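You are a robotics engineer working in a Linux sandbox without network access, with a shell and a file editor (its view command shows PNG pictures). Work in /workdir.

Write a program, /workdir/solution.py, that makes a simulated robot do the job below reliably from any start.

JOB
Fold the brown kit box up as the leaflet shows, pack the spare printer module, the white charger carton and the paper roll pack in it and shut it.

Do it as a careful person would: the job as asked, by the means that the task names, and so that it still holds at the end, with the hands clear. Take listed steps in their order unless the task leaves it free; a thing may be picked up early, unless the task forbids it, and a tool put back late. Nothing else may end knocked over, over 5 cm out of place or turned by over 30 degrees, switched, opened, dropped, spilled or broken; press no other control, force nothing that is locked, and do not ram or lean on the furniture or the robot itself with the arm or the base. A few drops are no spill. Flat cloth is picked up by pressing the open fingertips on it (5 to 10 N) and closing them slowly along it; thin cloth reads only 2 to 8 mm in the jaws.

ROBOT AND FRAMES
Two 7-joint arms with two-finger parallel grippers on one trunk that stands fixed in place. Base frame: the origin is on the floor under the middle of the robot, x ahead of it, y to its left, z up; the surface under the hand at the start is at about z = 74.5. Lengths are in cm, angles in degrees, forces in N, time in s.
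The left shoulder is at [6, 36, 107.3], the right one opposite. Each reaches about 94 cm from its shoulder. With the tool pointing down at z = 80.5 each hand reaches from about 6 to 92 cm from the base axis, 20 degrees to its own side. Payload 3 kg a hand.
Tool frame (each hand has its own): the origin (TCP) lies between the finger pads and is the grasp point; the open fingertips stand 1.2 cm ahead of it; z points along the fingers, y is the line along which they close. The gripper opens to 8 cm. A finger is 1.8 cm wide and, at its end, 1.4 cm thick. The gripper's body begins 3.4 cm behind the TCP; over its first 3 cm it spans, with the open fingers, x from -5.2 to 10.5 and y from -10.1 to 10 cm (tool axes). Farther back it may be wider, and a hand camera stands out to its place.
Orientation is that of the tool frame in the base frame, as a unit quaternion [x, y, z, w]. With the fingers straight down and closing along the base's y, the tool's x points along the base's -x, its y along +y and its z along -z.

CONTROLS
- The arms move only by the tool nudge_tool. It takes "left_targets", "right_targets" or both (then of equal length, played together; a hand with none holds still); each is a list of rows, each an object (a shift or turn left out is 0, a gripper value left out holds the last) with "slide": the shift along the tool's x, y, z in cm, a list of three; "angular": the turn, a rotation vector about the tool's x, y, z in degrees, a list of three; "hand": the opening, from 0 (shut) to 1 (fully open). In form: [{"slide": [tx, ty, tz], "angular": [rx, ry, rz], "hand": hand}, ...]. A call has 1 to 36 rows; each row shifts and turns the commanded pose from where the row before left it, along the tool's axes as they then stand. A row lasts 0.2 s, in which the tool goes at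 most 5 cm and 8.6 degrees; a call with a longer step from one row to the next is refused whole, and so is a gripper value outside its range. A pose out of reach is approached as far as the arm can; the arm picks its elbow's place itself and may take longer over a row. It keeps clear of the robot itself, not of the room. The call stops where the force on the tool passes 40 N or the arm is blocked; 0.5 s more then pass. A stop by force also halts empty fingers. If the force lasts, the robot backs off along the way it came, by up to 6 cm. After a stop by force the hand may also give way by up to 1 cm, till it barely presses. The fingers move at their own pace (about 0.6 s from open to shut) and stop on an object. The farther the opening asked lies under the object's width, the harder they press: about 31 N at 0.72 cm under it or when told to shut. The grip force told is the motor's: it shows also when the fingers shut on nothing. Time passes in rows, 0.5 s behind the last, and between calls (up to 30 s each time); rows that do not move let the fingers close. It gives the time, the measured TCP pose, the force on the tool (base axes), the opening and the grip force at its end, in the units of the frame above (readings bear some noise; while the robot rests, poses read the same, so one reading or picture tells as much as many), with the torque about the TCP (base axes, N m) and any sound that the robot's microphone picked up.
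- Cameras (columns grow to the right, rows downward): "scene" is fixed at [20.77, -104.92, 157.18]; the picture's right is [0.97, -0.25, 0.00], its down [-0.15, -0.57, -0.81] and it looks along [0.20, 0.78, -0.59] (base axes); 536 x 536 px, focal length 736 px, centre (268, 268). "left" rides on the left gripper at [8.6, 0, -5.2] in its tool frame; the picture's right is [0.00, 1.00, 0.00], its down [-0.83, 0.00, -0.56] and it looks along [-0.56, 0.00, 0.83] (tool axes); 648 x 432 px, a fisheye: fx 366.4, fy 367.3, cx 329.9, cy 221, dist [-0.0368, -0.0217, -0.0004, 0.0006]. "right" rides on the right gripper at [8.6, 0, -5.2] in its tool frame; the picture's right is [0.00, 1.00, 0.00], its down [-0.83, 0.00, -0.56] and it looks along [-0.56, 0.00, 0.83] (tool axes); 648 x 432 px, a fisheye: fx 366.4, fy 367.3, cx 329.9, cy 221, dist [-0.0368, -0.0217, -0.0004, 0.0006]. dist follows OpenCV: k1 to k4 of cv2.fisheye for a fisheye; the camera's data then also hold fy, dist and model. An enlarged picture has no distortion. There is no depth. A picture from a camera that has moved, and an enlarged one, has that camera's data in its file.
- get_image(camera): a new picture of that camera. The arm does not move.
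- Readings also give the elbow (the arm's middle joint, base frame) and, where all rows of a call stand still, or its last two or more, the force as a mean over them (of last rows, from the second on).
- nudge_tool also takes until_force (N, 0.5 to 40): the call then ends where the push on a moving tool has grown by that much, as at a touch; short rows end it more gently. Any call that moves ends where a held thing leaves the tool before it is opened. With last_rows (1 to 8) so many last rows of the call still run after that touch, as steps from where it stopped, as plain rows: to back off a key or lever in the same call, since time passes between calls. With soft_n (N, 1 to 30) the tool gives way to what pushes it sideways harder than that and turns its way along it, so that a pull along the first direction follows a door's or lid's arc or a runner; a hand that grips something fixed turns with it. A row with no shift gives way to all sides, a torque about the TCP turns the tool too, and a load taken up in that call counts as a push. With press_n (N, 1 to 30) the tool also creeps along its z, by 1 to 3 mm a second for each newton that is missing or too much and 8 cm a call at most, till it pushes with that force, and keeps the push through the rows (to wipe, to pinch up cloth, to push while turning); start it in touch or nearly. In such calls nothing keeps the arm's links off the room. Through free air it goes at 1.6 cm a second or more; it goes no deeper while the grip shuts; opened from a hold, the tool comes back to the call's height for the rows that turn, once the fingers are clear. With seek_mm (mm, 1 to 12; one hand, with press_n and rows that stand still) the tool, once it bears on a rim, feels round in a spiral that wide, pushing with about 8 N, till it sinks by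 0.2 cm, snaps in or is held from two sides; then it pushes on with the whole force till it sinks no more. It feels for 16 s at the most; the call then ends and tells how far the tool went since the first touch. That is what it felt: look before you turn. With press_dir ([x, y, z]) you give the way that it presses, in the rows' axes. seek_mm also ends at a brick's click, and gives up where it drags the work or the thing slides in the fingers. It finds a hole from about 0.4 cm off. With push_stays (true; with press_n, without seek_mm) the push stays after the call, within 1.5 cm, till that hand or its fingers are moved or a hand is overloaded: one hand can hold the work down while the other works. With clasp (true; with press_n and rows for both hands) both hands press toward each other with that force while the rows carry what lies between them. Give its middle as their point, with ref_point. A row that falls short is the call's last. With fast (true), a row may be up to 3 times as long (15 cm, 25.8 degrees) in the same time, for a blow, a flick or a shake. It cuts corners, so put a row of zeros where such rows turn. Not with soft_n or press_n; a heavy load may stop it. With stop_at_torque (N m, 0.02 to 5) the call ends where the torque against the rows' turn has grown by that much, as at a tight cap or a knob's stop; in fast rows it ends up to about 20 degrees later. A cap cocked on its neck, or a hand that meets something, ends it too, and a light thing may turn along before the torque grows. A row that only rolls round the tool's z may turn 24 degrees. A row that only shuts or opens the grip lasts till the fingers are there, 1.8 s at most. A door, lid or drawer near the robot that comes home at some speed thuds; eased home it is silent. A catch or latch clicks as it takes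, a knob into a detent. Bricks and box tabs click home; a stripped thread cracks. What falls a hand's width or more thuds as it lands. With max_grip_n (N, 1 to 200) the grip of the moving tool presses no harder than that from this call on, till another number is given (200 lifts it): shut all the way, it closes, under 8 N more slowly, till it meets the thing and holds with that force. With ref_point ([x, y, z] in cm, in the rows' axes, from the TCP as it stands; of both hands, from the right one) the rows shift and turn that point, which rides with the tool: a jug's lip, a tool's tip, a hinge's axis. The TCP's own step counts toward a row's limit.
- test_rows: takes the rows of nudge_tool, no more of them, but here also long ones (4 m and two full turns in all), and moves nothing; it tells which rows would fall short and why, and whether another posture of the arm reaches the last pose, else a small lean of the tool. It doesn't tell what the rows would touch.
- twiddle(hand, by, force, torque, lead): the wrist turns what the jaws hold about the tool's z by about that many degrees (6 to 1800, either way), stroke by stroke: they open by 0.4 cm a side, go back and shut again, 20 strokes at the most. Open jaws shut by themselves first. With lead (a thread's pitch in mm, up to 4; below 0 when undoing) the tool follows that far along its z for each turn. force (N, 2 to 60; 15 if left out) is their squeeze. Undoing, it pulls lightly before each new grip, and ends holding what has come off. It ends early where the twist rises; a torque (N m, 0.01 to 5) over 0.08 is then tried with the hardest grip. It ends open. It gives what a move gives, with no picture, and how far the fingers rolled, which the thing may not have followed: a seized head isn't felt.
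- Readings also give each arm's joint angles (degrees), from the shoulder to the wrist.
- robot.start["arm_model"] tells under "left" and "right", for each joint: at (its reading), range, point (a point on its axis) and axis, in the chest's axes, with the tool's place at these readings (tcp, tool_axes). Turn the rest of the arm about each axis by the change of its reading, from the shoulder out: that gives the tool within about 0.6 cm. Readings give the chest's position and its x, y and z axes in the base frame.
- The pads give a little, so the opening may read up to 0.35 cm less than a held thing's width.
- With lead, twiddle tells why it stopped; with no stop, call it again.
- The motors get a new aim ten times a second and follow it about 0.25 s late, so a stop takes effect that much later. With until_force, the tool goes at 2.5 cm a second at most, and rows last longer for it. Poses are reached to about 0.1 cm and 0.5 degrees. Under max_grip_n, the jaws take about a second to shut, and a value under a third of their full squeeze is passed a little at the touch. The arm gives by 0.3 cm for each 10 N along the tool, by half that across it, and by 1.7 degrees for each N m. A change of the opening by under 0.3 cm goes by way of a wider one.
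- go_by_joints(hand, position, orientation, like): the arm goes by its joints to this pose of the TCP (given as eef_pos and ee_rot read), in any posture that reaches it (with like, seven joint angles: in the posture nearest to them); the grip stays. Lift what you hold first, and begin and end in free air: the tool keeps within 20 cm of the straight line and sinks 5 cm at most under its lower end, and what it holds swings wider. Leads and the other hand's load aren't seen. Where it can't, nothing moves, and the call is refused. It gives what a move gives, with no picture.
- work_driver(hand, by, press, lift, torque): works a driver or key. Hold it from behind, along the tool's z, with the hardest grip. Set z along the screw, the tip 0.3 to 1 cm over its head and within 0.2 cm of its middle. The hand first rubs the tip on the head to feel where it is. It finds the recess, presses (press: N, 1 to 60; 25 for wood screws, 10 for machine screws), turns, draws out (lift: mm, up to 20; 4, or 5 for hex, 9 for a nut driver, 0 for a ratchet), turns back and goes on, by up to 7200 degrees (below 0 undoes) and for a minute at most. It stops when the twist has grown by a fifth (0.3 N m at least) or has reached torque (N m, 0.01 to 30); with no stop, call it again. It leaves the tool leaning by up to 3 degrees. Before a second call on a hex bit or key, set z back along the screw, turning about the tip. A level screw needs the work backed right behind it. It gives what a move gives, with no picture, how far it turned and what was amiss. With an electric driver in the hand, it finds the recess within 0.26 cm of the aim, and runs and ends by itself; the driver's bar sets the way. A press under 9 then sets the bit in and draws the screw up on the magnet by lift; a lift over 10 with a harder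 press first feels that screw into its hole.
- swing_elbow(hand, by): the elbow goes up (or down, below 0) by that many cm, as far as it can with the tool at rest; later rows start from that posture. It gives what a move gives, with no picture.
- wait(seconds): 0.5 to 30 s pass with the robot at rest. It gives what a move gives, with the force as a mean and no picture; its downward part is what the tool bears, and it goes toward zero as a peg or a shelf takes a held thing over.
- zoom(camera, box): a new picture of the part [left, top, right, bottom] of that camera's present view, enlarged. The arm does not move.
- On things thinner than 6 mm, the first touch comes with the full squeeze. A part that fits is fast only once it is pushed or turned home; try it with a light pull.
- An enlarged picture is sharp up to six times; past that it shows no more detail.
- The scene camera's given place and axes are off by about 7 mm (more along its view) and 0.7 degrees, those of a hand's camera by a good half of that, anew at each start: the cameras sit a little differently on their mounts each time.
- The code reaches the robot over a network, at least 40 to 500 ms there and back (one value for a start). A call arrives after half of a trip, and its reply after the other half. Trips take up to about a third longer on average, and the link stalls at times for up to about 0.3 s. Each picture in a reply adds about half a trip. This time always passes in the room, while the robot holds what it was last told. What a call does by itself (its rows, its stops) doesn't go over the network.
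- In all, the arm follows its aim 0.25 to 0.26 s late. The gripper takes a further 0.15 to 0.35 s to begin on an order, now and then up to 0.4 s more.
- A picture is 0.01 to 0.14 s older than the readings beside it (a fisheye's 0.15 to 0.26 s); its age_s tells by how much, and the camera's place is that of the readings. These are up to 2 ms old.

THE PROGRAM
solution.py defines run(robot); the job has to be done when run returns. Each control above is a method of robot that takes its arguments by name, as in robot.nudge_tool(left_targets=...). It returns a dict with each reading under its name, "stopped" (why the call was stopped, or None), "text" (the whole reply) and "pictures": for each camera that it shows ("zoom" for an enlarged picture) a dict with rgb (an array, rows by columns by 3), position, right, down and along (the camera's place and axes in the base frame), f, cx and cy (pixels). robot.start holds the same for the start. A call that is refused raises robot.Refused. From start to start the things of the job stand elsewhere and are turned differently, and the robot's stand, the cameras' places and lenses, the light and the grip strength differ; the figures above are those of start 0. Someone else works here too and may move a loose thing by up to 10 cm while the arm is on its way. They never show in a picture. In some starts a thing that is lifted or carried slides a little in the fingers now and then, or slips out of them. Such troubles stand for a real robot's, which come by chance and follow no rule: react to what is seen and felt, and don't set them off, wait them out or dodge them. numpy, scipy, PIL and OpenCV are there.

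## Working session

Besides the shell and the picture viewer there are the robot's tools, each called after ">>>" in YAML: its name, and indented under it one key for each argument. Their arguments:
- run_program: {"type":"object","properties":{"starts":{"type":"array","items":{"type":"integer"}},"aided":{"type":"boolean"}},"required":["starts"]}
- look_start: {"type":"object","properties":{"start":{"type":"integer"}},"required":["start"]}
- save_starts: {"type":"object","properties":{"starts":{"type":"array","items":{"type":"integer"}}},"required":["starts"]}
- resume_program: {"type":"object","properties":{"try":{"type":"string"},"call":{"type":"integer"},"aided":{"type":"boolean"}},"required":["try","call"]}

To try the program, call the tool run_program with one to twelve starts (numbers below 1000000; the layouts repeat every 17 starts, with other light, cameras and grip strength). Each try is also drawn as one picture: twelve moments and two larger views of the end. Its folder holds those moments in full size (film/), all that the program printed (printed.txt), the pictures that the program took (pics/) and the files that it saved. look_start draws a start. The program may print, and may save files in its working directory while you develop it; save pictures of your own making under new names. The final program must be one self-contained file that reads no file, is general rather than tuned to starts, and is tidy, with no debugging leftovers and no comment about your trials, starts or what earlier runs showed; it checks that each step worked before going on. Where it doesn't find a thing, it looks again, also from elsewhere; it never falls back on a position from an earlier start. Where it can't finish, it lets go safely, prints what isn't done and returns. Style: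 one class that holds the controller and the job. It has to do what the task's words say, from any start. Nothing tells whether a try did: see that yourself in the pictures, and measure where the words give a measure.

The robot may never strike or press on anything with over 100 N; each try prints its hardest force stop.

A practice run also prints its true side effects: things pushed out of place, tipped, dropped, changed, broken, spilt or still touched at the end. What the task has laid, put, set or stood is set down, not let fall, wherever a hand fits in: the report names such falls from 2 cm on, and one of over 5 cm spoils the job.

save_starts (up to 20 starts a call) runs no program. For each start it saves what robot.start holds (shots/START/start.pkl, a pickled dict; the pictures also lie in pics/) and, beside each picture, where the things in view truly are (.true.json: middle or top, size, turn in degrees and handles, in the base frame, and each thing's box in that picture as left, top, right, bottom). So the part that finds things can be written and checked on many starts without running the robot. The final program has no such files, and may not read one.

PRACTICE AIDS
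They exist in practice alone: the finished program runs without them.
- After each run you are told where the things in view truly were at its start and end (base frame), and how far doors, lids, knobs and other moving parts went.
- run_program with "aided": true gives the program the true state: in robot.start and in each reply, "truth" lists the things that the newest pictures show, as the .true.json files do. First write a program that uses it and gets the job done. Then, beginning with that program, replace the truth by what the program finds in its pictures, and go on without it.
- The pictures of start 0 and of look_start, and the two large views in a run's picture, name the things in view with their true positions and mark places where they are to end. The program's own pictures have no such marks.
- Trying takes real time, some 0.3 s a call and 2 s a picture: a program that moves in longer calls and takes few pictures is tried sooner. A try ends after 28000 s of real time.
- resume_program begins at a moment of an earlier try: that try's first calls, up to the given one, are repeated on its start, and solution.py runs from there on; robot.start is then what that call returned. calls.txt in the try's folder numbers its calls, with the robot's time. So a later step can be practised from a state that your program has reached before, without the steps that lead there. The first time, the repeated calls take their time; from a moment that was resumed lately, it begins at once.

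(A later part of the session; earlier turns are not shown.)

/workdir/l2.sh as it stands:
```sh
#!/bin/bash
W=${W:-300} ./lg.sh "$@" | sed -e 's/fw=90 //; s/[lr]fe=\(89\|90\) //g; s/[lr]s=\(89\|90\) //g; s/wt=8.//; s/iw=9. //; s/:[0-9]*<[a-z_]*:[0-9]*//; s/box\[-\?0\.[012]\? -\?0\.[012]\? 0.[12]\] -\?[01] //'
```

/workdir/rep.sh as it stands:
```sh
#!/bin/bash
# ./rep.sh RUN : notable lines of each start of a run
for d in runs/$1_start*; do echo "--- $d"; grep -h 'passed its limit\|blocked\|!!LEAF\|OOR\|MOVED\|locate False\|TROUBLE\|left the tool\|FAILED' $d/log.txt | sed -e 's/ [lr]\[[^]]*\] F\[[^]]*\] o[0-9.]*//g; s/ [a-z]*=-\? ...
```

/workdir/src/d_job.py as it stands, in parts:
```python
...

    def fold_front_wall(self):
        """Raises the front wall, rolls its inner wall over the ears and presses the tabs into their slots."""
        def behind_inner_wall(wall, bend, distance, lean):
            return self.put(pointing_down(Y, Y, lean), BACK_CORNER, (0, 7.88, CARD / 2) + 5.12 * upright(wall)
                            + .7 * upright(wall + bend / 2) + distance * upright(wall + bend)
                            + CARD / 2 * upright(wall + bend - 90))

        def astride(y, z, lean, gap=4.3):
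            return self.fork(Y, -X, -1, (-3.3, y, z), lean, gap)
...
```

>>> run_program:
  starts: [8,9,11,13,14]
  aided: true

```text
start 8: the program ran to its end; ended at 941 s after 384 calls; force stops 0; side effects: none; picture: runs/070_start8/film.png
truly, at the start (base frame, cm): brown kit box middle [52.4, -18.3, 74.6], turned 161.0 degrees; spare printer module middle [75.4, 2.8, 76.1], turned -22.0 degrees; brown kit box inside top [52.4, -18.4, 74.8], turned 161.0 degrees; white charger carton middle [57.1, 8.4, 75.9], turned -5.0 degrees; paper roll pack middle [46.5, 18.2, 76.0], turned 124.0 degrees; brown kit box left side middle [64.0, -22.2, 74.6], turned to 0.0 degrees (shut 90.0, open 0.0); leaflet middle [81.8, -28.6, 87.8], turned -104.0 degrees; brown kit box left back ear middle [60.7, -32.0, 74.6], turned to 0.0 degrees (shut 90.0, open 0.0); brown kit box back wall middle [49.1, -28.2, 74.6], turned to -0.0 degrees (shut 90.0, open 0.0); brown kit box left front ear middle [67.4, -12.2, 74.6], turned to -0.0 degrees (shut 90.0, open 0.0); brown kit box front wall middle [55.8, -8.3, 74.6], turned to -0.0 degrees (shut 90.0, open 0.0); brown kit box wall top middle [56.7, -5.6, 74.6], turned to -0.0 degrees (shut 90.0, open 0.0); brown kit box left lid wing middle [56.4, -41.5, 74.6], turned to 0.0 degrees (shut 90.0, open 0.0); brown kit box inner wall middle [57.6, -2.9, 74.6], turned to -0.0 degrees (shut 90.0, open 0.0); brown kit box lid middle [45.9, -37.6, 74.6], turned to 0.0 degrees (shut 90.0, open 0.0); brown kit box right side middle [40.9, -14.3, 74.6], turned to 0.0 degrees (shut 90.0, open 0.0)
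truly, at the end (base frame, cm): brown kit box middle [50.5, -1.1, 74.6], turned 177.0 degrees; spare printer module middle [45.3, 0.3, 76.4], turned -2.0 degrees; paper roll pack middle [55.7, 0.0, 76.3], turned 88.0 degrees; brown kit box wall top middle [50.8, 6.5, 79.7], turned to 93.4 degrees (shut 90.0, open 0.0); brown kit box front wall middle [50.8, 6.8, 77.2], turned to 89.5 degrees (shut 90.0, open 0.0); brown kit box inner wall middle [50.8, 6.1, 77.2], turned to 85.8 degrees (shut 90.0, open 0.0); brown kit box lid flap middle [50.8, 5.7, 77.0], turned to 84.9 degrees (shut 90.0, open 0.0); brown kit box right side middle [40.8, -0.7, 77.2], turned to 89.7 degrees (shut 90.0, open 0.0); brown kit box lid middle [50.4, -1.8, 79.4], turned to 94.8 degrees (shut 90.0, open 0.0); brown kit box right lid wing middle [41.3, -1.2, 77.5], turned to 90.7 degrees (shut 90.0, open 0.0); long card divider middle [49.8, -80.5, 77.0], turned 0.0 degrees; brown kit box left side middle [60.1, -1.5, 77.2], turned to 89.8 degrees (shut 90.0, open 0.0); short card divider middle [49.8, -85.0, 77.0], turned 0.0 degrees; brown kit box right back ear middle [43.3, -8.4, 77.2], turned to 89.5 degrees (shut 90.0, open 0.0)
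truly, parts that move: brown kit box left side turns from 90 (shut) to 0 (open) degrees: 0 at the start, 0 to 152 on the way, 89.8 at the end; brown kit box left back ear turns from 90 (shut) to 0 (open) degrees: 0 at the start, -49.3 to 150.6 on the way, 89.5 at the end; brown kit box back wall turns from 90 (shut) to 0 (open) degrees: -0 at the start, -9.3 to 90.5 on the way, 87.7 at the end; brown kit box left front ear turns from 90 (shut) to 0 (open) degrees: -0 at the start, -49.3 to 154.9 on the way, 89.6 at the end; brown kit box front wall turns from 90 (shut) to 0 (open) degrees: -0 at the start, -0 to 90.5 on the way, 89.5 at the end; brown kit box wall top turns from 90 (shut) to 0 (open) degrees: -0 at the start, -0 to 98.2 on the way, 93.4 at the end; brown kit box left lid wing turns from 90 (shut) to 0 (open) degrees: 0 at the start, 0 to 166.9 on the way, 93.3 at the end; brown kit box inner wall turns from 90 (shut) to 0 (open) degrees: -0 at the start, -0 to 108.2 on the way, 85.8 at the end
pack the charger carton: the charger carton is no longer where it was seen
The box is folded, packed and shut.

start 9: the program ran to its end; ended at 876 s after 354 calls; force stops 0; side effects: none; picture: runs/070_start9/film.png
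truly, at the start (base frame, cm): brown kit box middle [44.1, -21.1, 74.6], turned -180.0 degrees; spare printer module middle [61.7, 18.9, 76.1], turned -98.0 degrees; brown kit box inside top [44.1, -21.2, 74.8], turned -180.0 degrees; white charger carton middle [56.8, 3.1, 75.9], turned 105.0 degrees; paper roll pack middle [48.2, 13.7, 76.0], turned 115.0 degrees; brown kit box left back ear middle [56.3, -31.5, 74.6], turned to 0.0 degrees (shut 90.0, open 0.0); brown kit box left side middle [56.4, -21.1, 74.6], turned to 0.0 degrees (shut 90.0, open 0.0); brown kit box back wall middle [44.1, -31.5, 74.6], turned to -0.0 degrees (shut 90.0, open 0.0); brown kit box left lid wing middle [55.3, -41.8, 74.6], turned to 0.0 degrees (shut 90.0, open 0.0); brown kit box left front ear middle [56.3, -10.6, 74.6], turned to -0.0 degrees (shut 90.0, open 0.0); leaflet middle [81.3, -14.9, 87.8], turned -87.0 degrees; brown kit box lid middle [44.1, -41.5, 74.6], turned to 0.0 degrees (shut 90.0, open 0.0); brown kit box front wall middle [44.1, -10.6, 74.6], turned to -0.0 degrees (shut 90.0, open 0.0); brown kit box wall top middle [44.1, -7.7, 74.6], turned to -0.0 degrees (shut 90.0, open 0.0); brown kit box right back ear middle [31.9, -31.5, 74.6], turned to 0.0 degrees (shut 90.0, open 0.0); brown kit box right side middle [31.9, -21.1, 74.6], turned to 0.0 degrees (shut 90.0, open 0.0)
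truly, at the end (base frame, cm): brown kit box middle [50.2, -1.2, 74.6], turned 177.0 degrees; spare printer module middle [45.5, 0.3, 76.4], turned 177.0 degrees; brown kit box wall top middle [50.6, 6.3, 79.8], turned to 88.0 degrees (shut 90.0, open 0.0); brown kit box front wall middle [50.7, 6.7, 77.2], turned to 89.4 degrees (shut 90.0, open 0.0); brown kit box inner wall middle [50.6, 6.0, 77.3], turned to 91.2 degrees (shut 90.0, open 0.0); brown kit box lid flap middle [50.6, 5.5, 77.1], turned to 85.2 degrees (shut 90.0, open 0.0); brown kit box right side middle [40.6, -0.8, 77.2], turned to 90.8 degrees (shut 90.0, open 0.0); brown kit box lid middle [50.2, -2.0, 79.5], turned to 94.5 degrees (shut 90.0, open 0.0); brown kit box right lid wing middle [41.2, -1.2, 77.5], turned to 93.9 degrees (shut 90.0, open 0.0); long card divider middle [49.8, -80.5, 77.0], turned 0.0 degrees; brown kit box left side middle [59.9, -1.7, 77.2], turned to 89.7 degrees (shut 90.0, open 0.0); short card divider middle [49.8, -85.0, 77.0], turned 0.0 degrees
truly, parts that move: brown kit box left back ear turns from 90 (shut) to 0 (open) degrees: 0 at the start, -49.7 to 150.2 on the way, 89.5 at the end; brown kit box left side turns from 90 (shut) to 0 (open) degrees: 0 at the start, 0 to 152.3 on the way, 89.7 at the end; brown kit box back wall turns from 90 (shut) to 0 (open) degrees: -0 at the start, -7.4 to 90.5 on the way, 87.7 at the end; brown kit box left lid wing turns from 90 (shut) to 0 (open) degrees: 0 at the start, 0 to 164.3 on the way, 93.1 at the end; brown kit box left front ear turns from 90 (shut) to 0 (open) degrees: -0 at the start, -50.9 to 154.2 on the way, 89.6 at the end; brown kit box lid turns from 90 (shut) to 0 (open) degrees: 0 at the start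, -0.6 to 94.5 on the way, 94.5 at the end; brown kit box front wall turns from 90 (shut) to 0 (open) degrees: -0 at the start, -0 to 90.5 on the way, 89.4 at the end; brown kit box wall top turns from 90 (shut) to 0 (open) degrees: -0 at the start, -0.1 to 98.4 on the way, 88 at the end
The box is folded, packed and shut.

start 11: the program ran to its end; ended at 894 s after 368 calls; force stops 0; side effects: none; picture: runs/070_start11/film.png
truly, at the start (base frame, cm): brown kit box middle [55.3, -18.0, 74.6], turned 152.0 degrees; spare printer module middle [79.8, 5.6, 76.1], turned -58.0 degrees; brown kit box inside top [55.2, -18.1, 74.8], turned 152.0 degrees; white charger carton middle [51.5, 10.4, 75.9], turned 99.0 degrees; paper roll pack middle [48.8, 21.8, 76.0], turned 40.0 degrees; brown kit box back wall middle [50.4, -27.2, 74.6], turned to -0.0 degrees (shut 90.0, open 0.0); brown kit box left side middle [66.1, -23.6, 74.6], turned to 0.0 degrees (shut 90.0, open 0.0); brown kit box front wall middle [60.1, -8.7, 74.6], turned to -0.0 degrees (shut 90.0, open 0.0); brown kit box right side middle [44.5, -12.3, 74.6], turned to 0.0 degrees (shut 90.0, open 0.0); brown kit box left back ear middle [61.3, -32.9, 74.6], turned to 0.0 degrees (shut 90.0, open 0.0); brown kit box wall top middle [61.5, -6.1, 74.6], turned to -0.0 degrees (shut 90.0, open 0.0); brown kit box right back ear middle [39.6, -21.5, 74.6], turned to 0.0 degrees (shut 90.0, open 0.0); brown kit box left front ear middle [71.0, -14.3, 74.6], turned to -0.0 degrees (shut 90.0, open 0.0); brown kit box inner wall middle [62.8, -3.6, 74.6], turned to -0.0 degrees (shut 90.0, open 0.0); brown kit box right front ear middle [49.4, -3.0, 74.6], turned to -0.0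 degrees (shut 90.0, open 0.0); brown kit box lid middle [45.8, -36.1, 74.6], turned to -0.0 degrees (shut 90.0, open 0.0)
truly, at the end (base frame, cm): brown kit box middle [50.0, -1.5, 74.6], turned 177.0 degrees; spare printer module middle [45.2, 0.0, 76.4], turned -5.0 degrees; brown kit box wall top middle [50.4, 6.1, 79.8], turned to 89.2 degrees (shut 90.0, open 0.0); brown kit box right front ear middle [43.7, 6.5, 77.2], turned to 89.6 degrees (shut 90.0, open 0.0); brown kit box front wall middle [50.4, 6.4, 77.2], turned to 89.4 degrees (shut 90.0, open 0.0); brown kit box inner wall middle [50.4, 5.7, 77.3], turned to 90.0 degrees (shut 90.0, open 0.0); brown kit box lid flap middle [50.4, 5.3, 77.1], turned to 85.1 degrees (shut 90.0, open 0.0); long card divider middle [54.8, -75.5, 77.0], turned 0.0 degrees; brown kit box right side middle [40.3, -0.9, 77.2], turned to 89.8 degrees (shut 90.0, open 0.0); brown kit box lid middle [49.9, -2.2, 79.5], turned to 94.6 degrees (shut 90.0, open 0.0); brown kit box right lid wing middle [40.9, -1.4, 77.5], turned to 93.1 degrees (shut 90.0, open 0.0); short card divider middle [54.8, -80.0, 77.0], turned 0.0 degrees; divider holder middle [54.8, -80.0, 75.4], turned -90.0 degrees; brown kit box left side middle [59.6, -2.0, 77.2], turned to 90.5 degrees (shut 90.0, open 0.0); short card divider middle [54.8, -84.5, 77.0], turned 0.0 degrees
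truly, parts that move: brown kit box back wall turns from 90 (shut) to 0 (open) degrees: -0 at the start, -8.8 to 90.5 on the way, 87.7 at the end; brown kit box left side turns from 90 (shut) to 0 (open) degrees: 0 at the start, 0 to 153.5 on the way, 90.5 at the end; brown kit box front wall turns from 90 (shut) to 0 (open) degrees: -0 at the start, -0 to 90.5 on the way, 89.4 at the end; brown kit box right side turns from 90 (shut) to 0 (open) degrees: 0 at the start, -0.3 to 152.8 on the way, 89.8 at the end; brown kit box left back ear turns from 90 (shut) to 0 (open) degrees: 0 at the start, -51.6 to 153.1 on the way, 89.5 at the end; brown kit box wall top turns from 90 (shut) to 0 (open) degrees: -0 at the start, -0 to 98.1 on the way, 89.2 at the end; brown kit box right back ear turns from 90 (shut) to 0 (open) degrees: 0 at the start, -52.1 to 153.2 on the way, 89.5 at the end; brown kit box left front ear turns from 90 (shut) to 0 (open) degrees: -0 at the start, -54.3 to 155.1 on the way, 89.6 at the end
The box is folded, packed and shut.

start 13: the program ran to its end; ended at 542 s after 253 calls; force stops 5, the hardest at 52 N; side effects: none; picture: runs/070_start13/film.png
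truly, at the start (base frame, cm): brown kit box middle [44.2, -18.6, 74.6], turned 171.0 degrees; spare printer module middle [66.5, -0.6, 76.1], turned 25.0 degrees; brown kit box inside top [44.1, -18.7, 74.8], turned 171.0 degrees; white charger carton middle [46.8, 7.3, 75.9], turned 166.0 degrees; paper roll pack middle [42.3, 20.1, 76.0], turned -91.0 degrees; leaflet middle [72.5, -34.2, 87.8], turned -108.0 degrees; brown kit box left back ear middle [54.6, -30.8, 74.6], turned to 0.0 degrees (shut 90.0, open 0.0); brown kit box left lid wing middle [51.9, -40.8, 74.6], turned to 0.0 degrees (shut 90.0, open 0.0); brown kit box left side middle [56.2, -20.5, 74.6], turned to 0.0 degrees (shut 90.0, open 0.0); brown kit box back wall middle [42.5, -28.9, 74.6], turned to -0.0 degrees (shut 90.0, open 0.0); brown kit box lid middle [41.0, -38.7, 74.6], turned to 0.0 degrees (shut 90.0, open 0.0); brown kit box left front ear middle [57.9, -10.1, 74.6], turned to -0.0 degrees (shut 90.0, open 0.0); brown kit box lid flap middle [39.5, -48.1, 74.6], turned to 0.0 degrees (shut 90.0, open 0.0); marker pen middle [81.8, 12.0, 75.4], turned 160.0 degrees; brown kit box front wall middle [45.8, -8.2, 74.6], turned to -0.0 degrees (shut 90.0, open 0.0); brown kit box right back ear middle [30.5, -26.9, 74.6], turned to 0.0 degrees (shut 90.0, open 0.0)
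truly, at the end (base frame, cm): brown kit box middle [45.0, 19.0, 78.2], turned 169.0 degrees; spare printer module middle [69.3, 7.6, 76.1], turned 7.0 degrees; brown kit box inside top [45.0, 18.8, 78.3], turned 169.0 degrees; white charger carton middle [50.9, 16.2, 75.9], turned 179.0 degrees; paper roll pack middle [42.3, 20.1, 76.0], turned -91.0 degrees; brown kit box wall top middle [46.2, 25.4, 84.6], turned to 79.9 degrees (shut 90.0, open 0.0); brown kit box front wall middle [46.4, 26.2, 82.1], turned to 89.5 degrees (shut 90.0, open 0.0); brown kit box inner wall middle [46.3, 25.5, 82.1], turned to 99.1 degrees (shut 90.0, open 0.0); brown kit box right front ear middle [39.7, 27.2, 82.0], turned to 89.6 degrees (shut 90.0, open 0.0); brown kit box left front ear middle [52.9, 24.6, 82.2], turned to 89.6 degrees (shut 90.0, open 0.0); brown kit box right side middle [35.4, 20.4, 80.5], turned to 89.1 degrees (shut 90.0, open 0.0); brown kit box left side middle [54.4, 16.7, 80.9], turned to 90.1 degrees (shut 90.0, open 0.0); brown kit box right back ear middle [32.5, 10.7, 78.6], turned to -20.3 degrees (shut 90.0, open 0.0); brown kit box back wall middle [43.1, 8.9, 76.3], turned to 0.1 degrees (shut 90.0, open 0.0); brown kit box left back ear middle [53.6, 6.6, 79.1], turned to -23.7 degrees (shut 90.0, open 0.0); leaflet middle [72.5, -34.2, 87.8], turned -108.0 degrees
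truly, parts that move: brown kit box left back ear turns from 90 (shut) to 0 (open) degrees: 0 at the start, -49.7 to 0.1 on the way, -23.7 at the end; brown kit box left lid wing turns from 90 (shut) to 0 (open) degrees: 0 at the start, 0 to 2.4 on the way, 1.1 at the end; brown kit box left side turns from 90 (shut) to 0 (open) degrees: 0 at the start, 0 to 152.1 on the way, 90.1 at the end; brown kit box back wall turns from 90 (shut) to 0 (open) degrees: -0 at the start, -1.8 to 10.4 on the way, 0.1 at the end; brown kit box lid turns from 90 (shut) to 0 (open) degrees: 0 at the start, -0.6 to 17.9 on the way, 6.5 at the end; brown kit box left front ear turns from 90 (shut) to 0 (open) degrees: -0 at the start, -49.8 to 154.2 on the way, 89.6 at the end; brown kit box lid flap turns from 90 (shut) to 0 (open) degrees: 0 at the start, 0 to 1.7 on the way, 1.4 at the end; brown kit box front wall turns from 90 (shut) to 0 (open) degrees: -0 at the start, -0 to 90.5 on the way, 89.5 at the end
clear the work area: stopped in row 7 (left hand): the held thing left the tool; the commanded pose is now the measured one
fold and lock the front wall: stopped in row 1 (right hand): the force on the tool passed its limit at 40 N (the readings are from after the stop); the commanded pose is now the measured one
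while letting go: stopped in row 4 (right hand): the force on the tool passed its limit at 41 N (the readings are from after the stop); the commanded pose is now the measured one
while letting go: stopped in row 4 (right hand): the force on the tool passed its limit at 52 N (the readings are from after the stop); the commanded pose is now the measured one
fold and lock the front wall: stopped in row 9 (right hand): the force on the tool passed its limit at 46 N (the readings are from after the stop); the commanded pose is now the measured one
while letting go: the box is not to be seen
while letting go: the box is not to be seen
fold and lock the front wall: the edge of the card was not felt
while letting go: the box is not to be seen
while letting go: the box is not to be seen
fold and lock the front wall: stopped in row 4 (right hand): the force on the tool passed its limit at 40 N (the readings are from after the stop); the commanded pose is now the measured one
while letting go: the box is not to be seen
while letting go: the box is not to be seen
#252 and lock the front wall FAILED [ -4.11 -35.06   2.79] 0
Not done: fold and lock the front wall; fold the near back ear; fold the far back ear; fold the back wall; fold the far wing; fold the flap; fold the near wing; pack the printer module; pack the charger carton; pack the paper roll pack; shut the lid.

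start 14: the program ran to its end; ended at 772 s after 328 calls; force stops 0; side effects: none; picture: runs/070_start14/film.png
truly, at the start (base frame, cm): brown kit box middle [47.6, 1.4, 74.6], turned -171.0 degrees; spare printer module middle [67.2, 23.3, 76.1], turned 39.0 degrees; brown kit box inside top [47.6, 1.2, 74.8], turned -171.0 degrees; white charger carton middle [38.1, 27.8, 75.9], turned 126.0 degrees; paper roll pack middle [56.1, 33.1, 76.0], turned 138.0 degrees; brown kit box back wall middle [49.2, -9.0, 74.6], turned to -0.0 degrees (shut 90.0, open 0.0); brown kit box lid middle [50.7, -18.8, 74.6], turned to 0.0 degrees (shut 90.0, open 0.0); brown kit box left back ear middle [61.2, -7.0, 74.6], turned to 0.0 degrees (shut 90.0, open 0.0); brown kit box left lid wing middle [61.8, -17.4, 74.6], turned to 0.0 degrees (shut 90.0, open 0.0); leaflet middle [76.5, -13.4, 87.8], turned -98.0 degrees; brown kit box right back ear middle [37.1, -10.8, 74.6], turned to 0.0 degrees (shut 90.0, open 0.0); brown kit box left side middle [59.7, 3.3, 74.6], turned to 0.0 degrees (shut 90.0, open 0.0); brown kit box right lid wing middle [39.7, -20.8, 74.6], turned to 0.0 degrees (shut 90.0, open 0.0); brown kit box lid flap middle [52.2, -28.2, 74.6], turned to 0.0 degrees (shut 90.0, open 0.0); brown kit box inner wall middle [45.1, 17.4, 74.6], turned to -0.0 degrees (shut 90.0, open 0.0); brown kit box wall top middle [45.5, 14.6, 74.6], turned to -0.0 degrees (shut 90.0, open 0.0)
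truly, at the end (base frame, cm): brown kit box middle [50.4, -1.7, 74.6], turned 177.0 degrees; spare printer module middle [45.7, -0.2, 76.4], turned -3.0 degrees; long card divider middle [49.8, -65.5, 77.0], turned 0.0 degrees; brown kit box wall top middle [50.8, 5.9, 79.8], turned to 83.5 degrees (shut 90.0, open 0.0); short card divider middle [49.8, -70.0, 77.0], turned 0.0 degrees; brown kit box right front ear middle [44.1, 6.2, 77.2], turned to 89.6 degrees (shut 90.0, open 0.0); brown kit box front wall middle [50.9, 6.2, 77.2], turned to 89.5 degrees (shut 90.0, open 0.0); divider holder middle [49.8, -70.0, 75.4], turned -90.0 degrees; brown kit box inner wall middle [50.8, 5.5, 77.3], turned to 95.7 degrees (shut 90.0, open 0.0); brown kit box lid flap middle [50.8, 5.1, 77.1], turned to 85.3 degrees (shut 90.0, open 0.0); short card divider middle [49.8, -74.5, 77.0], turned 0.0 degrees; brown kit box right side middle [40.8, -1.2, 77.2], turned to 89.8 degrees (shut 90.0, open 0.0); brown kit box lid middle [50.4, -2.4, 79.5], turned to 94.4 degrees (shut 90.0, open 0.0); brown kit box right lid wing middle [41.3, -1.7, 77.5], turned to 91.4 degrees (shut 90.0, open 0.0); brown kit box left side middle [60.1, -2.2, 77.2], turned to 90.1 degrees (shut 90.0, open 0.0)
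truly, parts that move: brown kit box back wall turns from 90 (shut) to 0 (open) degrees: -0 at the start, -7.1 to 90.5 on the way, 87.6 at the end; brown kit box lid turns from 90 (shut) to 0 (open) degrees: 0 at the start, -0.6 to 94.4 on the way, 94.4 at the end; brown kit box left back ear turns from 90 (shut) to 0 (open) degrees: 0 at the start, -51.4 to 152 on the way, 89.5 at the end; brown kit box left lid wing turns from 90 (shut) to 0 (open) degrees: 0 at the start, 0 to 163.7 on the way, 91.6 at the end; brown kit box right back ear turns from 90 (shut) to 0 (open) degrees: 0 at the start, -48.9 to 155.3 on the way, 89.5 at the end; brown kit box left side turns from 90 (shut) to 0 (open) degrees: 0 at the start, 0 to 152.9 on the way, 90.1 at the end; brown kit box right lid wing turns from 90 (shut) to 0 (open) degrees: 0 at the start, 0 to 163.1 on the way, 91.4 at the end; brown kit box lid flap turns from 90 (shut) to 0 (open) degrees: 0 at the start, 0 to 116.8 on the way, 85.3 at the end
The box is folded, packed and shut.
```

```bash
cd /workdir; grep -n 'TROUBLE' runs/070_start13/log.txt | cut -c1-60 | head -4; n=$(grep -n TROUBLE runs/070_start13/log.txt | head -1 | cut -d: -f1); sed -n "$((n-5)),$((n+3))p" runs/070_start13/log.txt | sed -e 's/<[a-z_]*:[0-9]*//; s/the commanded pose[^M]*//; s/box\[[^]]*\] -\?[0-9]//; s/  */ /g' | cut -c1-210; n=$(grep -n TROUBLE runs/070_start13/log.txt | sed -n 2p | cut -d: -f1); sed -n "$((n-11)),$((n+7))p" runs/070_start13/log.txt | sed -e 's/[lr]fe=\(88\|89\|90\) //g; s/[lr]s=\(89\|90\|91\) //g; s/[lr]be=-2. //g; s/<[a-z_]*:[0-9]*//; s/the commanded pose.*//; s/fold_front_wall//; s/the force on the tool passed its limit at/FS/; s/(the readings.*//; s/  */ /g' | cut -c1-190
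```

```text
55:   TROUBLE "solution.py", line 311, in travel | "solution
205:   TROUBLE "solution.py", line 273, in go | "solution.py
212:   TROUBLE "solution.py", line 273, in go | "solution.py
259:   TROUBLE "solution.py", line 1040, in fold_front_wall 
#35 67 pick:797 l[19.11 21. 2.65] F[-0.2 0.4 -0.8] o7.15 
#36 70 grip:284 l[19.12 20.99 2.67] F[-0. -0. 0.1] o5.57 HELD[-0.3 -0. 1.1]t0
#37 71 pick:803 l[19.17 21.06 6.76] F[-0.4 -0.3 -0.2] o5.57 HELD[-0.3 -0. 1.1]t0
#38 72 set_down:812 l[19.2 21.03 6.77] F[-0.1 -0.1 -0.6] o5.57 HELD[-0.3 -0.1 1.1]t0
#39 74 set_down:815 l[21.1 33.04 6.73] F[-0.3 0.5 0. ] o2.57 STOP stopped in row 7 (left hand): the held thing left the tool; MOVED r module[ 2.6 8.3 -4.1]t0
 TROUBLE "solution.py", line 311, in travel | "solution.py", line 244, in move | raise RuntimeError(stopped) | RuntimeError: stopped in row 7 (left hand): the held thing left the tool; 
#40 76 unpin:349 l[21.07 33.04 7.59] F[ 0.3 -0.6 0.6] o0.01 
#41 78 let_go:365 l[21.03 33.04 12.72] F[0.3 0.9 0.2] o0.01 
#42 81 let_go:366 l[-7.75 47.95 25.84] F[-0.2 0.4 0.3] o0.01 r[ 4.35 -29.1 26.01] F[-0. -0.2 -0.1] o7.98 
#158 364 :1046 l[-0.01 15.01 8.11] F[ 0.2 -0.4 -0.1] o2.0 box[ 0. -0. 0.1] 0 fw=47 iw=2 wt=32
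#159 365 :1048 l[ 0.11 17.08 12.93] F[ 0.1 0.6 -0.8] o2.0 box[ 0. -0. 0.1] 0 fw=47 iw=2 wt=32
#160 369 :1050 l[-3.17 18.35 8.43] F[0.4 0.5 0.2] o4.3 box[ 0. -0. 0.1] 0 fw=47 iw=2 wt=32
#161 370 :1050 l[-3.31 17.83 7.51] F[ 0.1 -0.7 0.1] o4.3 box[ 0. -0. 0.1] 0 fw=47 iw=2 wt=32
#162 376 :1051 l[-3.39 5.79 3.72] F[1. 0.8 5.7] o4.36 box[ 0. -0. 0.1] 0 fw=90 iw=30 wt=98
#163 378 :1055 l[-3.32 6.28 3.4 ] F[0.3 2.1 6.1] o3.35 box[ 0. -0. 0.1] 0 fw=90 iw=43 wt=98
#164 380 :1055 l[-3.28 6.76 2.91] F[-1.6 2.3 8.2] o2.4 box[ 0. -0. 0.1] 0 fw=90 iw=59 wt=98
#165 382 :1055 l[-3.28 6.97 2.95] F[-2.4 -3. 12.8] o2.12 box[ 0. -0. 0.1] 0 fw=89 iw=66 wt=94
#166 383 :1056 l[-3.27 7.01 2.95] F[-2.2 -3.1 12.2] o2.09 box[ 0. -0. 0.1] 0 fw=89 iw=69 wt=92
#167 385 :1060 l[-3.25 7.24 2.77] F[-0.9 -3.3 2.8] o3.03 box[ 0. -0. 0.1] 0 fw=89 iw=68 wt=93
#168 386 :1061 l[-3.19 7.19 2.85] F[-2.7 1.9 4. ] o1.73 box[ 0.1 -0. 0.2] -1 fw=90 iw=92 wt=76 STOP stopped in row 1 (right hand): FS 40 N 
 TROUBLE "solution.py", line 273, in go | "solution.py", line 244, in move | raise RuntimeError(stopped) | RuntimeError: stopped in row 1 (right hand): FS 40 N 
#169 387 unpin:349 l[-3.19 7.1 3.51] F[-0.4 -0.5 -2.4] o0.91 box[ 0.1 -0.3 0.5] 0 bw=2 fw=90 iw=111 wt=69
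#170 389 let_go:365 l[-3.13 7.08 7.29] F[ 0.3 2.1 -6.6] o1.06 box[0.1 0.2 2.9] 0 bw=6 fw=90 iw=108 l=4 wt=72 STOP stopped in row 4 (right hand): FS 41 N 
#171 391 unpin:349 l[-3.2 6.83 8.08] F[ 4.2 -4.2 -11.7] o1.13 box[-0. 0.2 3.3] 1 bw=8 fw=90 iw=109 l=5 wt=71
#172 392 let_go:365 l[-3.05 6.84 10.71] F[ 3.2 -0.2 -9.7] o1.28 box[0. 0.7 5.1] 1 bw=10 fw=90 iw=108 l=7 wt=72 STOP stopped in row 4 (right hand): FS 52 N 
#173 396 pin:337 r[ 3.57 -8.65 6.24] F[-0. 0.2 5. ] o8.01 box[-0.2 -0.3 6.2] 0 bw=-1 fw=90 iw=100 wt=81 !!heard: click, click
#174 398 pin:337 r[ 3.49 -9.1 4.13] F[-2.4 0.1 6.4] o8.01 box[-0.5 0.2 4.6] 1 bw=7 fw=90 iw=100 llw=2 l=5 wt=81 STOP stopped in row 9 (right hand): FS 46 N 
 TROUBLE "solution.py", line 273, in go | "solution.py", line 244, in move | raise RuntimeError(stopped) | RuntimeError: stopped in row 9 (right hand): FS 46 N 
```

```bash
cd /workdir && for d in 8 9 11 14; do echo "--- $d"; grep 'fold_front_wall:10\(5[5-9]\|6[0-9]\)' runs/070_start$d/log.txt | grep -v 'unpin\|look\|grip' | tail -n +3 | head -n -1 | sed -e 's/[lr]fe=\(88\|89\|90\) //g; s/[lr]s=\(89\|90\|91\) //g; s/[lr]be=-[0-9]* //g; s/<[a-z_]*:[0-9]*//; s/#.*fold_front_wall//; s/box\[[^]]*\] -\?[0-9]//; s/  */ /g' | cut -c1-100; done; for d in 8 9 11 14; do grep -c . runs/070_start$d/log.txt; grep -o 'HELD.*\|MOVED.*' runs/070_start$d/log.txt | sed 's/  */ /g; s/HELD//; s/-0\. /0 /g; s/0\. /0 /g' | uniq | tr '\n' ' ' | cut -c1-420; echo; done; W=150 ./rep.sh 070 | grep -v MOVED | sed '/start13/,/start14/{/---/!d}'
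```

```text
--- 8
:1055 l[-3.29 6.85 2.7 ] F[ 2.3 -4.2 3.2] o2.41 fw=89 iw=62 wt=97
:1055 l[-3.28 7.18 2.78] F[ 0.7 -5.7 6.9] o1.74 fw=89 iw=88 wt=80
:1056 l[-3.25 7.57 2.8 ] F[-1.8 0.9 11.6] o0.92 fw=90 iw=108 wt=72
:1060 l[-3.29 7.55 2.58] F[ 0.1 -0.1 -0.2] o3.02 fw=90 iw=101 wt=78
:1061 l[-3.31 7.53 2.59] F[0.7 0.8 2.2] o0.92 fw=90 iw=101 wt=79
:1062 l[-3.29 7.52 2.57] F[-6.2 8.7 25.5] o0.92 fw=90 iw=101 wt=79 !!heard: click, click
:1063 l[-3.19 7.53 2.08] F[-4.6 7. 22.8] o0.92 fw=90 iw=100 wt=80
--- 9
:1055 l[-3.21 7.06 3.02] F[-2.3 -3.1 14. ] o2.07 fw=89 iw=68 wt=93
:1056 l[-3.21 7.11 3.02] F[-2.3 -2.5 14.2] o1.97 fw=89 iw=73 wt=90
:1060 l[-3.23 7.33 2.7 ] F[ 0.8 -4.2 1.6] o3.01 fw=89 iw=70 wt=92
:1061 l[-3.22 7.71 2.86] F[-1.9 6.5 10.3] o0.91 fw=90 iw=110 wt=70
:1062 l[-3.2 7.7 2.83] F[-7.6 12.4 26.3] o0.91 fw=90 iw=109 wt=72
:1063 l[-3.06 7.69 2.08] F[-4.2 10.8 21.9] o0.93 fw=90 iw=100 wt=80 !!heard: click, click
--- 11
:1055 l[-3.28 7. 3.07] F[-1.6 -1.6 10.3] o2.3 fw=89 iw=66 wt=92 STOP stopped in row 6 (left hand): t
:1055 l[-3.22 6.97 2.7 ] F[-1.1 -1.3 7.3] o2.35 fw=89 iw=65 wt=95
:1055 l[-3.21 7.24 2.75] F[-1.5 -2.6 12.6] o1.66 fw=90 iw=92 wt=76
:1056 l[-3.21 7.61 2.75] F[-1.8 3.5 14.7] o0.89 fw=90 iw=109 wt=72
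:1060 l[-3.26 7.56 2.44] F[0.1 0.1 0.7] o3.0 fw=90 iw=101 wt=78
:1061 l[-3.3 7.58 2.37] F[-1.3 2.8 0.6] o0.91 fw=90 iw=102 wt=78
:1062 l[-3.28 7.58 2.34] F[-8.4 10.1 25.3] o0.91 fw=90 iw=101 wt=79
:1063 l[-3.16 7.58 2.08] F[-7.3 9.5 24.1] o0.94 fw=90 iw=100 wt=80 !!heard: click, click
--- 14
:1055 l[-3.2 6.95 2.71] F[2.3 0.6 6.8] o2.37 fw=89 iw=62 wt=97
:1055 l[-3.15 7.12 2.75] F[-0.2 -1.9 10.2] o2.02 fw=89 iw=78 wt=86
:1056 l[-3.18 7.22 2.76] F[-1.1 -2.5 10.4] o1.82 fw=89 iw=86 wt=81
:1060 l[-3.24 7.37 2.5 ] F[ 0.8 -2.2 1.7] o3.04 fw=89 iw=80 wt=84
:1061 l[-3.25 7.68 2.68] F[-2.6 7.3 7.5] o0.88 fw=90 iw=111 wt=70
:1062 l[-3.24 7.68 2.62] F[-8. 12. 26.2] o0.88 fw=90 iw=107 wt=74
:1063 l[-3.09 7.67 2.09] F[-4.5 10.5 22.8] o0.95 fw=90 iw=101 wt=80 !!heard: click, click
471
[0 0 1.2]t0 [ 0 -0.1 1.2]t0 [ 0.1 -0.1 1.2]t0 [0 -0.1 1.2]t0 [0 0 1.3]t0 [ 0 0 1.3]t0 [0.2 0 1.5]t0 [ 0.2 -0.1 1.4]t0 [ 0.2 0 1.4]t0 [ 0.2 0 1.5]t0 [ 0.4 -0.1 1.1]t1 [ 0.5 0 1.1]t1 [ 0.5 0 1. ]t1 [ 0.5 0 1.1]t1 [0.4 0 1.1]t1 MOVED r carton[3.5 4.6 0 ]t0 [0.8 0 1. ]t0 [ 0.7 0 1. ]t0 [0.8 0 1. ]t1 [0.8 0 1. ]t0 [ 0.8 0 1. ]t0 [-0.1 0 0.9]t0 [-0.1 0 1. ]t0 [-0.1 0 0.9]t0 MOVED r module[0.2 0.5 0 ]t0 MOVED r carton[0.3 0

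434
[ 0.1 -0.1 0.7]t0 [0 0 0.7]t0 [0.1 0 0.7]t0 [0 0 0.7]t0 [-0.1 0 1.1]t0 [-0.2 0 1.2]t0 [-0.1 0 1.2]t0 [0.3 0 1.3]t1 [0.2 0.1 1.2]t1 [0.2 0.1 1.3]t1 [0.5 0 1.2]t0 [ 0.5 -0.1 1.2]t0 [0.5 0 1.2]t0 [0 0 0.9]t0 [-0.1 0 0.8]t0 [0 0 0.8]t0 [-0.1 0 0.9]t0 [0 0 0.9]t0 [-0.1 0 0.9]t0 

449
[0.2 0 1.1]t0 [0.3 0 1.1]t0 [ 0.2 0 1.5]t1 [0.2 0 1.5]t2 [ 0.3 0 1.4]t2 [ 0.2 -0.1 1. ]t0 [ 0.2 0 1. ]t0 [ 0.2 -0.1 1. ]t0 [0.2 0 0.9]t1 [ 0.2 0 1. ]t1 [ 0.3 0 1.2]t0 [ 0.4 0 1.2]t0 [ 0.3 0 1.2]t0 [0.4 0 1.2]t0 [ 0.7 0 1. ]t0 [ 0.7 0 0.9]t0 [0.8 0.1 1. ]t0 [ 0.7 0 1. ]t0 [0 0 0.8]t0 [ 0 0 0.8]t0 [0 0 0.8]t0 [0 0 0.8]t1 

398
[0 0 1.2]t0 [-0.1 0 1.3]t0 [-0.1 0 1.2]t0 [0 0 1.2]t0 [-0.1 0 1.2]t0 [ 0.8 0 1.1]t0 [0.9 0 1.1]t0 [0.8 0.1 1.1]t0 [0.8 0 1.1]t0 [ 0.8 0 1.1]t0 [0 0 0.8]t0 [ 0 0 0.8]t0 [0 0 0.8]t0 

--- runs/070_start11
#171 400 fold_front_wall<attempt  touch 
#173 404 fold_front_wall<attempt  touch 
--- runs/070_start13
--- runs/070_start14
#133 303 fold_front_wall<attempt  touch 
--- runs/070_start8
#173 410 fold_front_wall<attempt  touch 
 locate False [50.44 -1.79 -3.23] share 0.40
 TROUBLE "solution.py", line 1252, in pack | "solution.py", line 796, in pick | raise RuntimeError(f'the {name} is no longer where it was seen') | Run
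#375 916 shut<attempt  touch 
--- runs/070_start9
```

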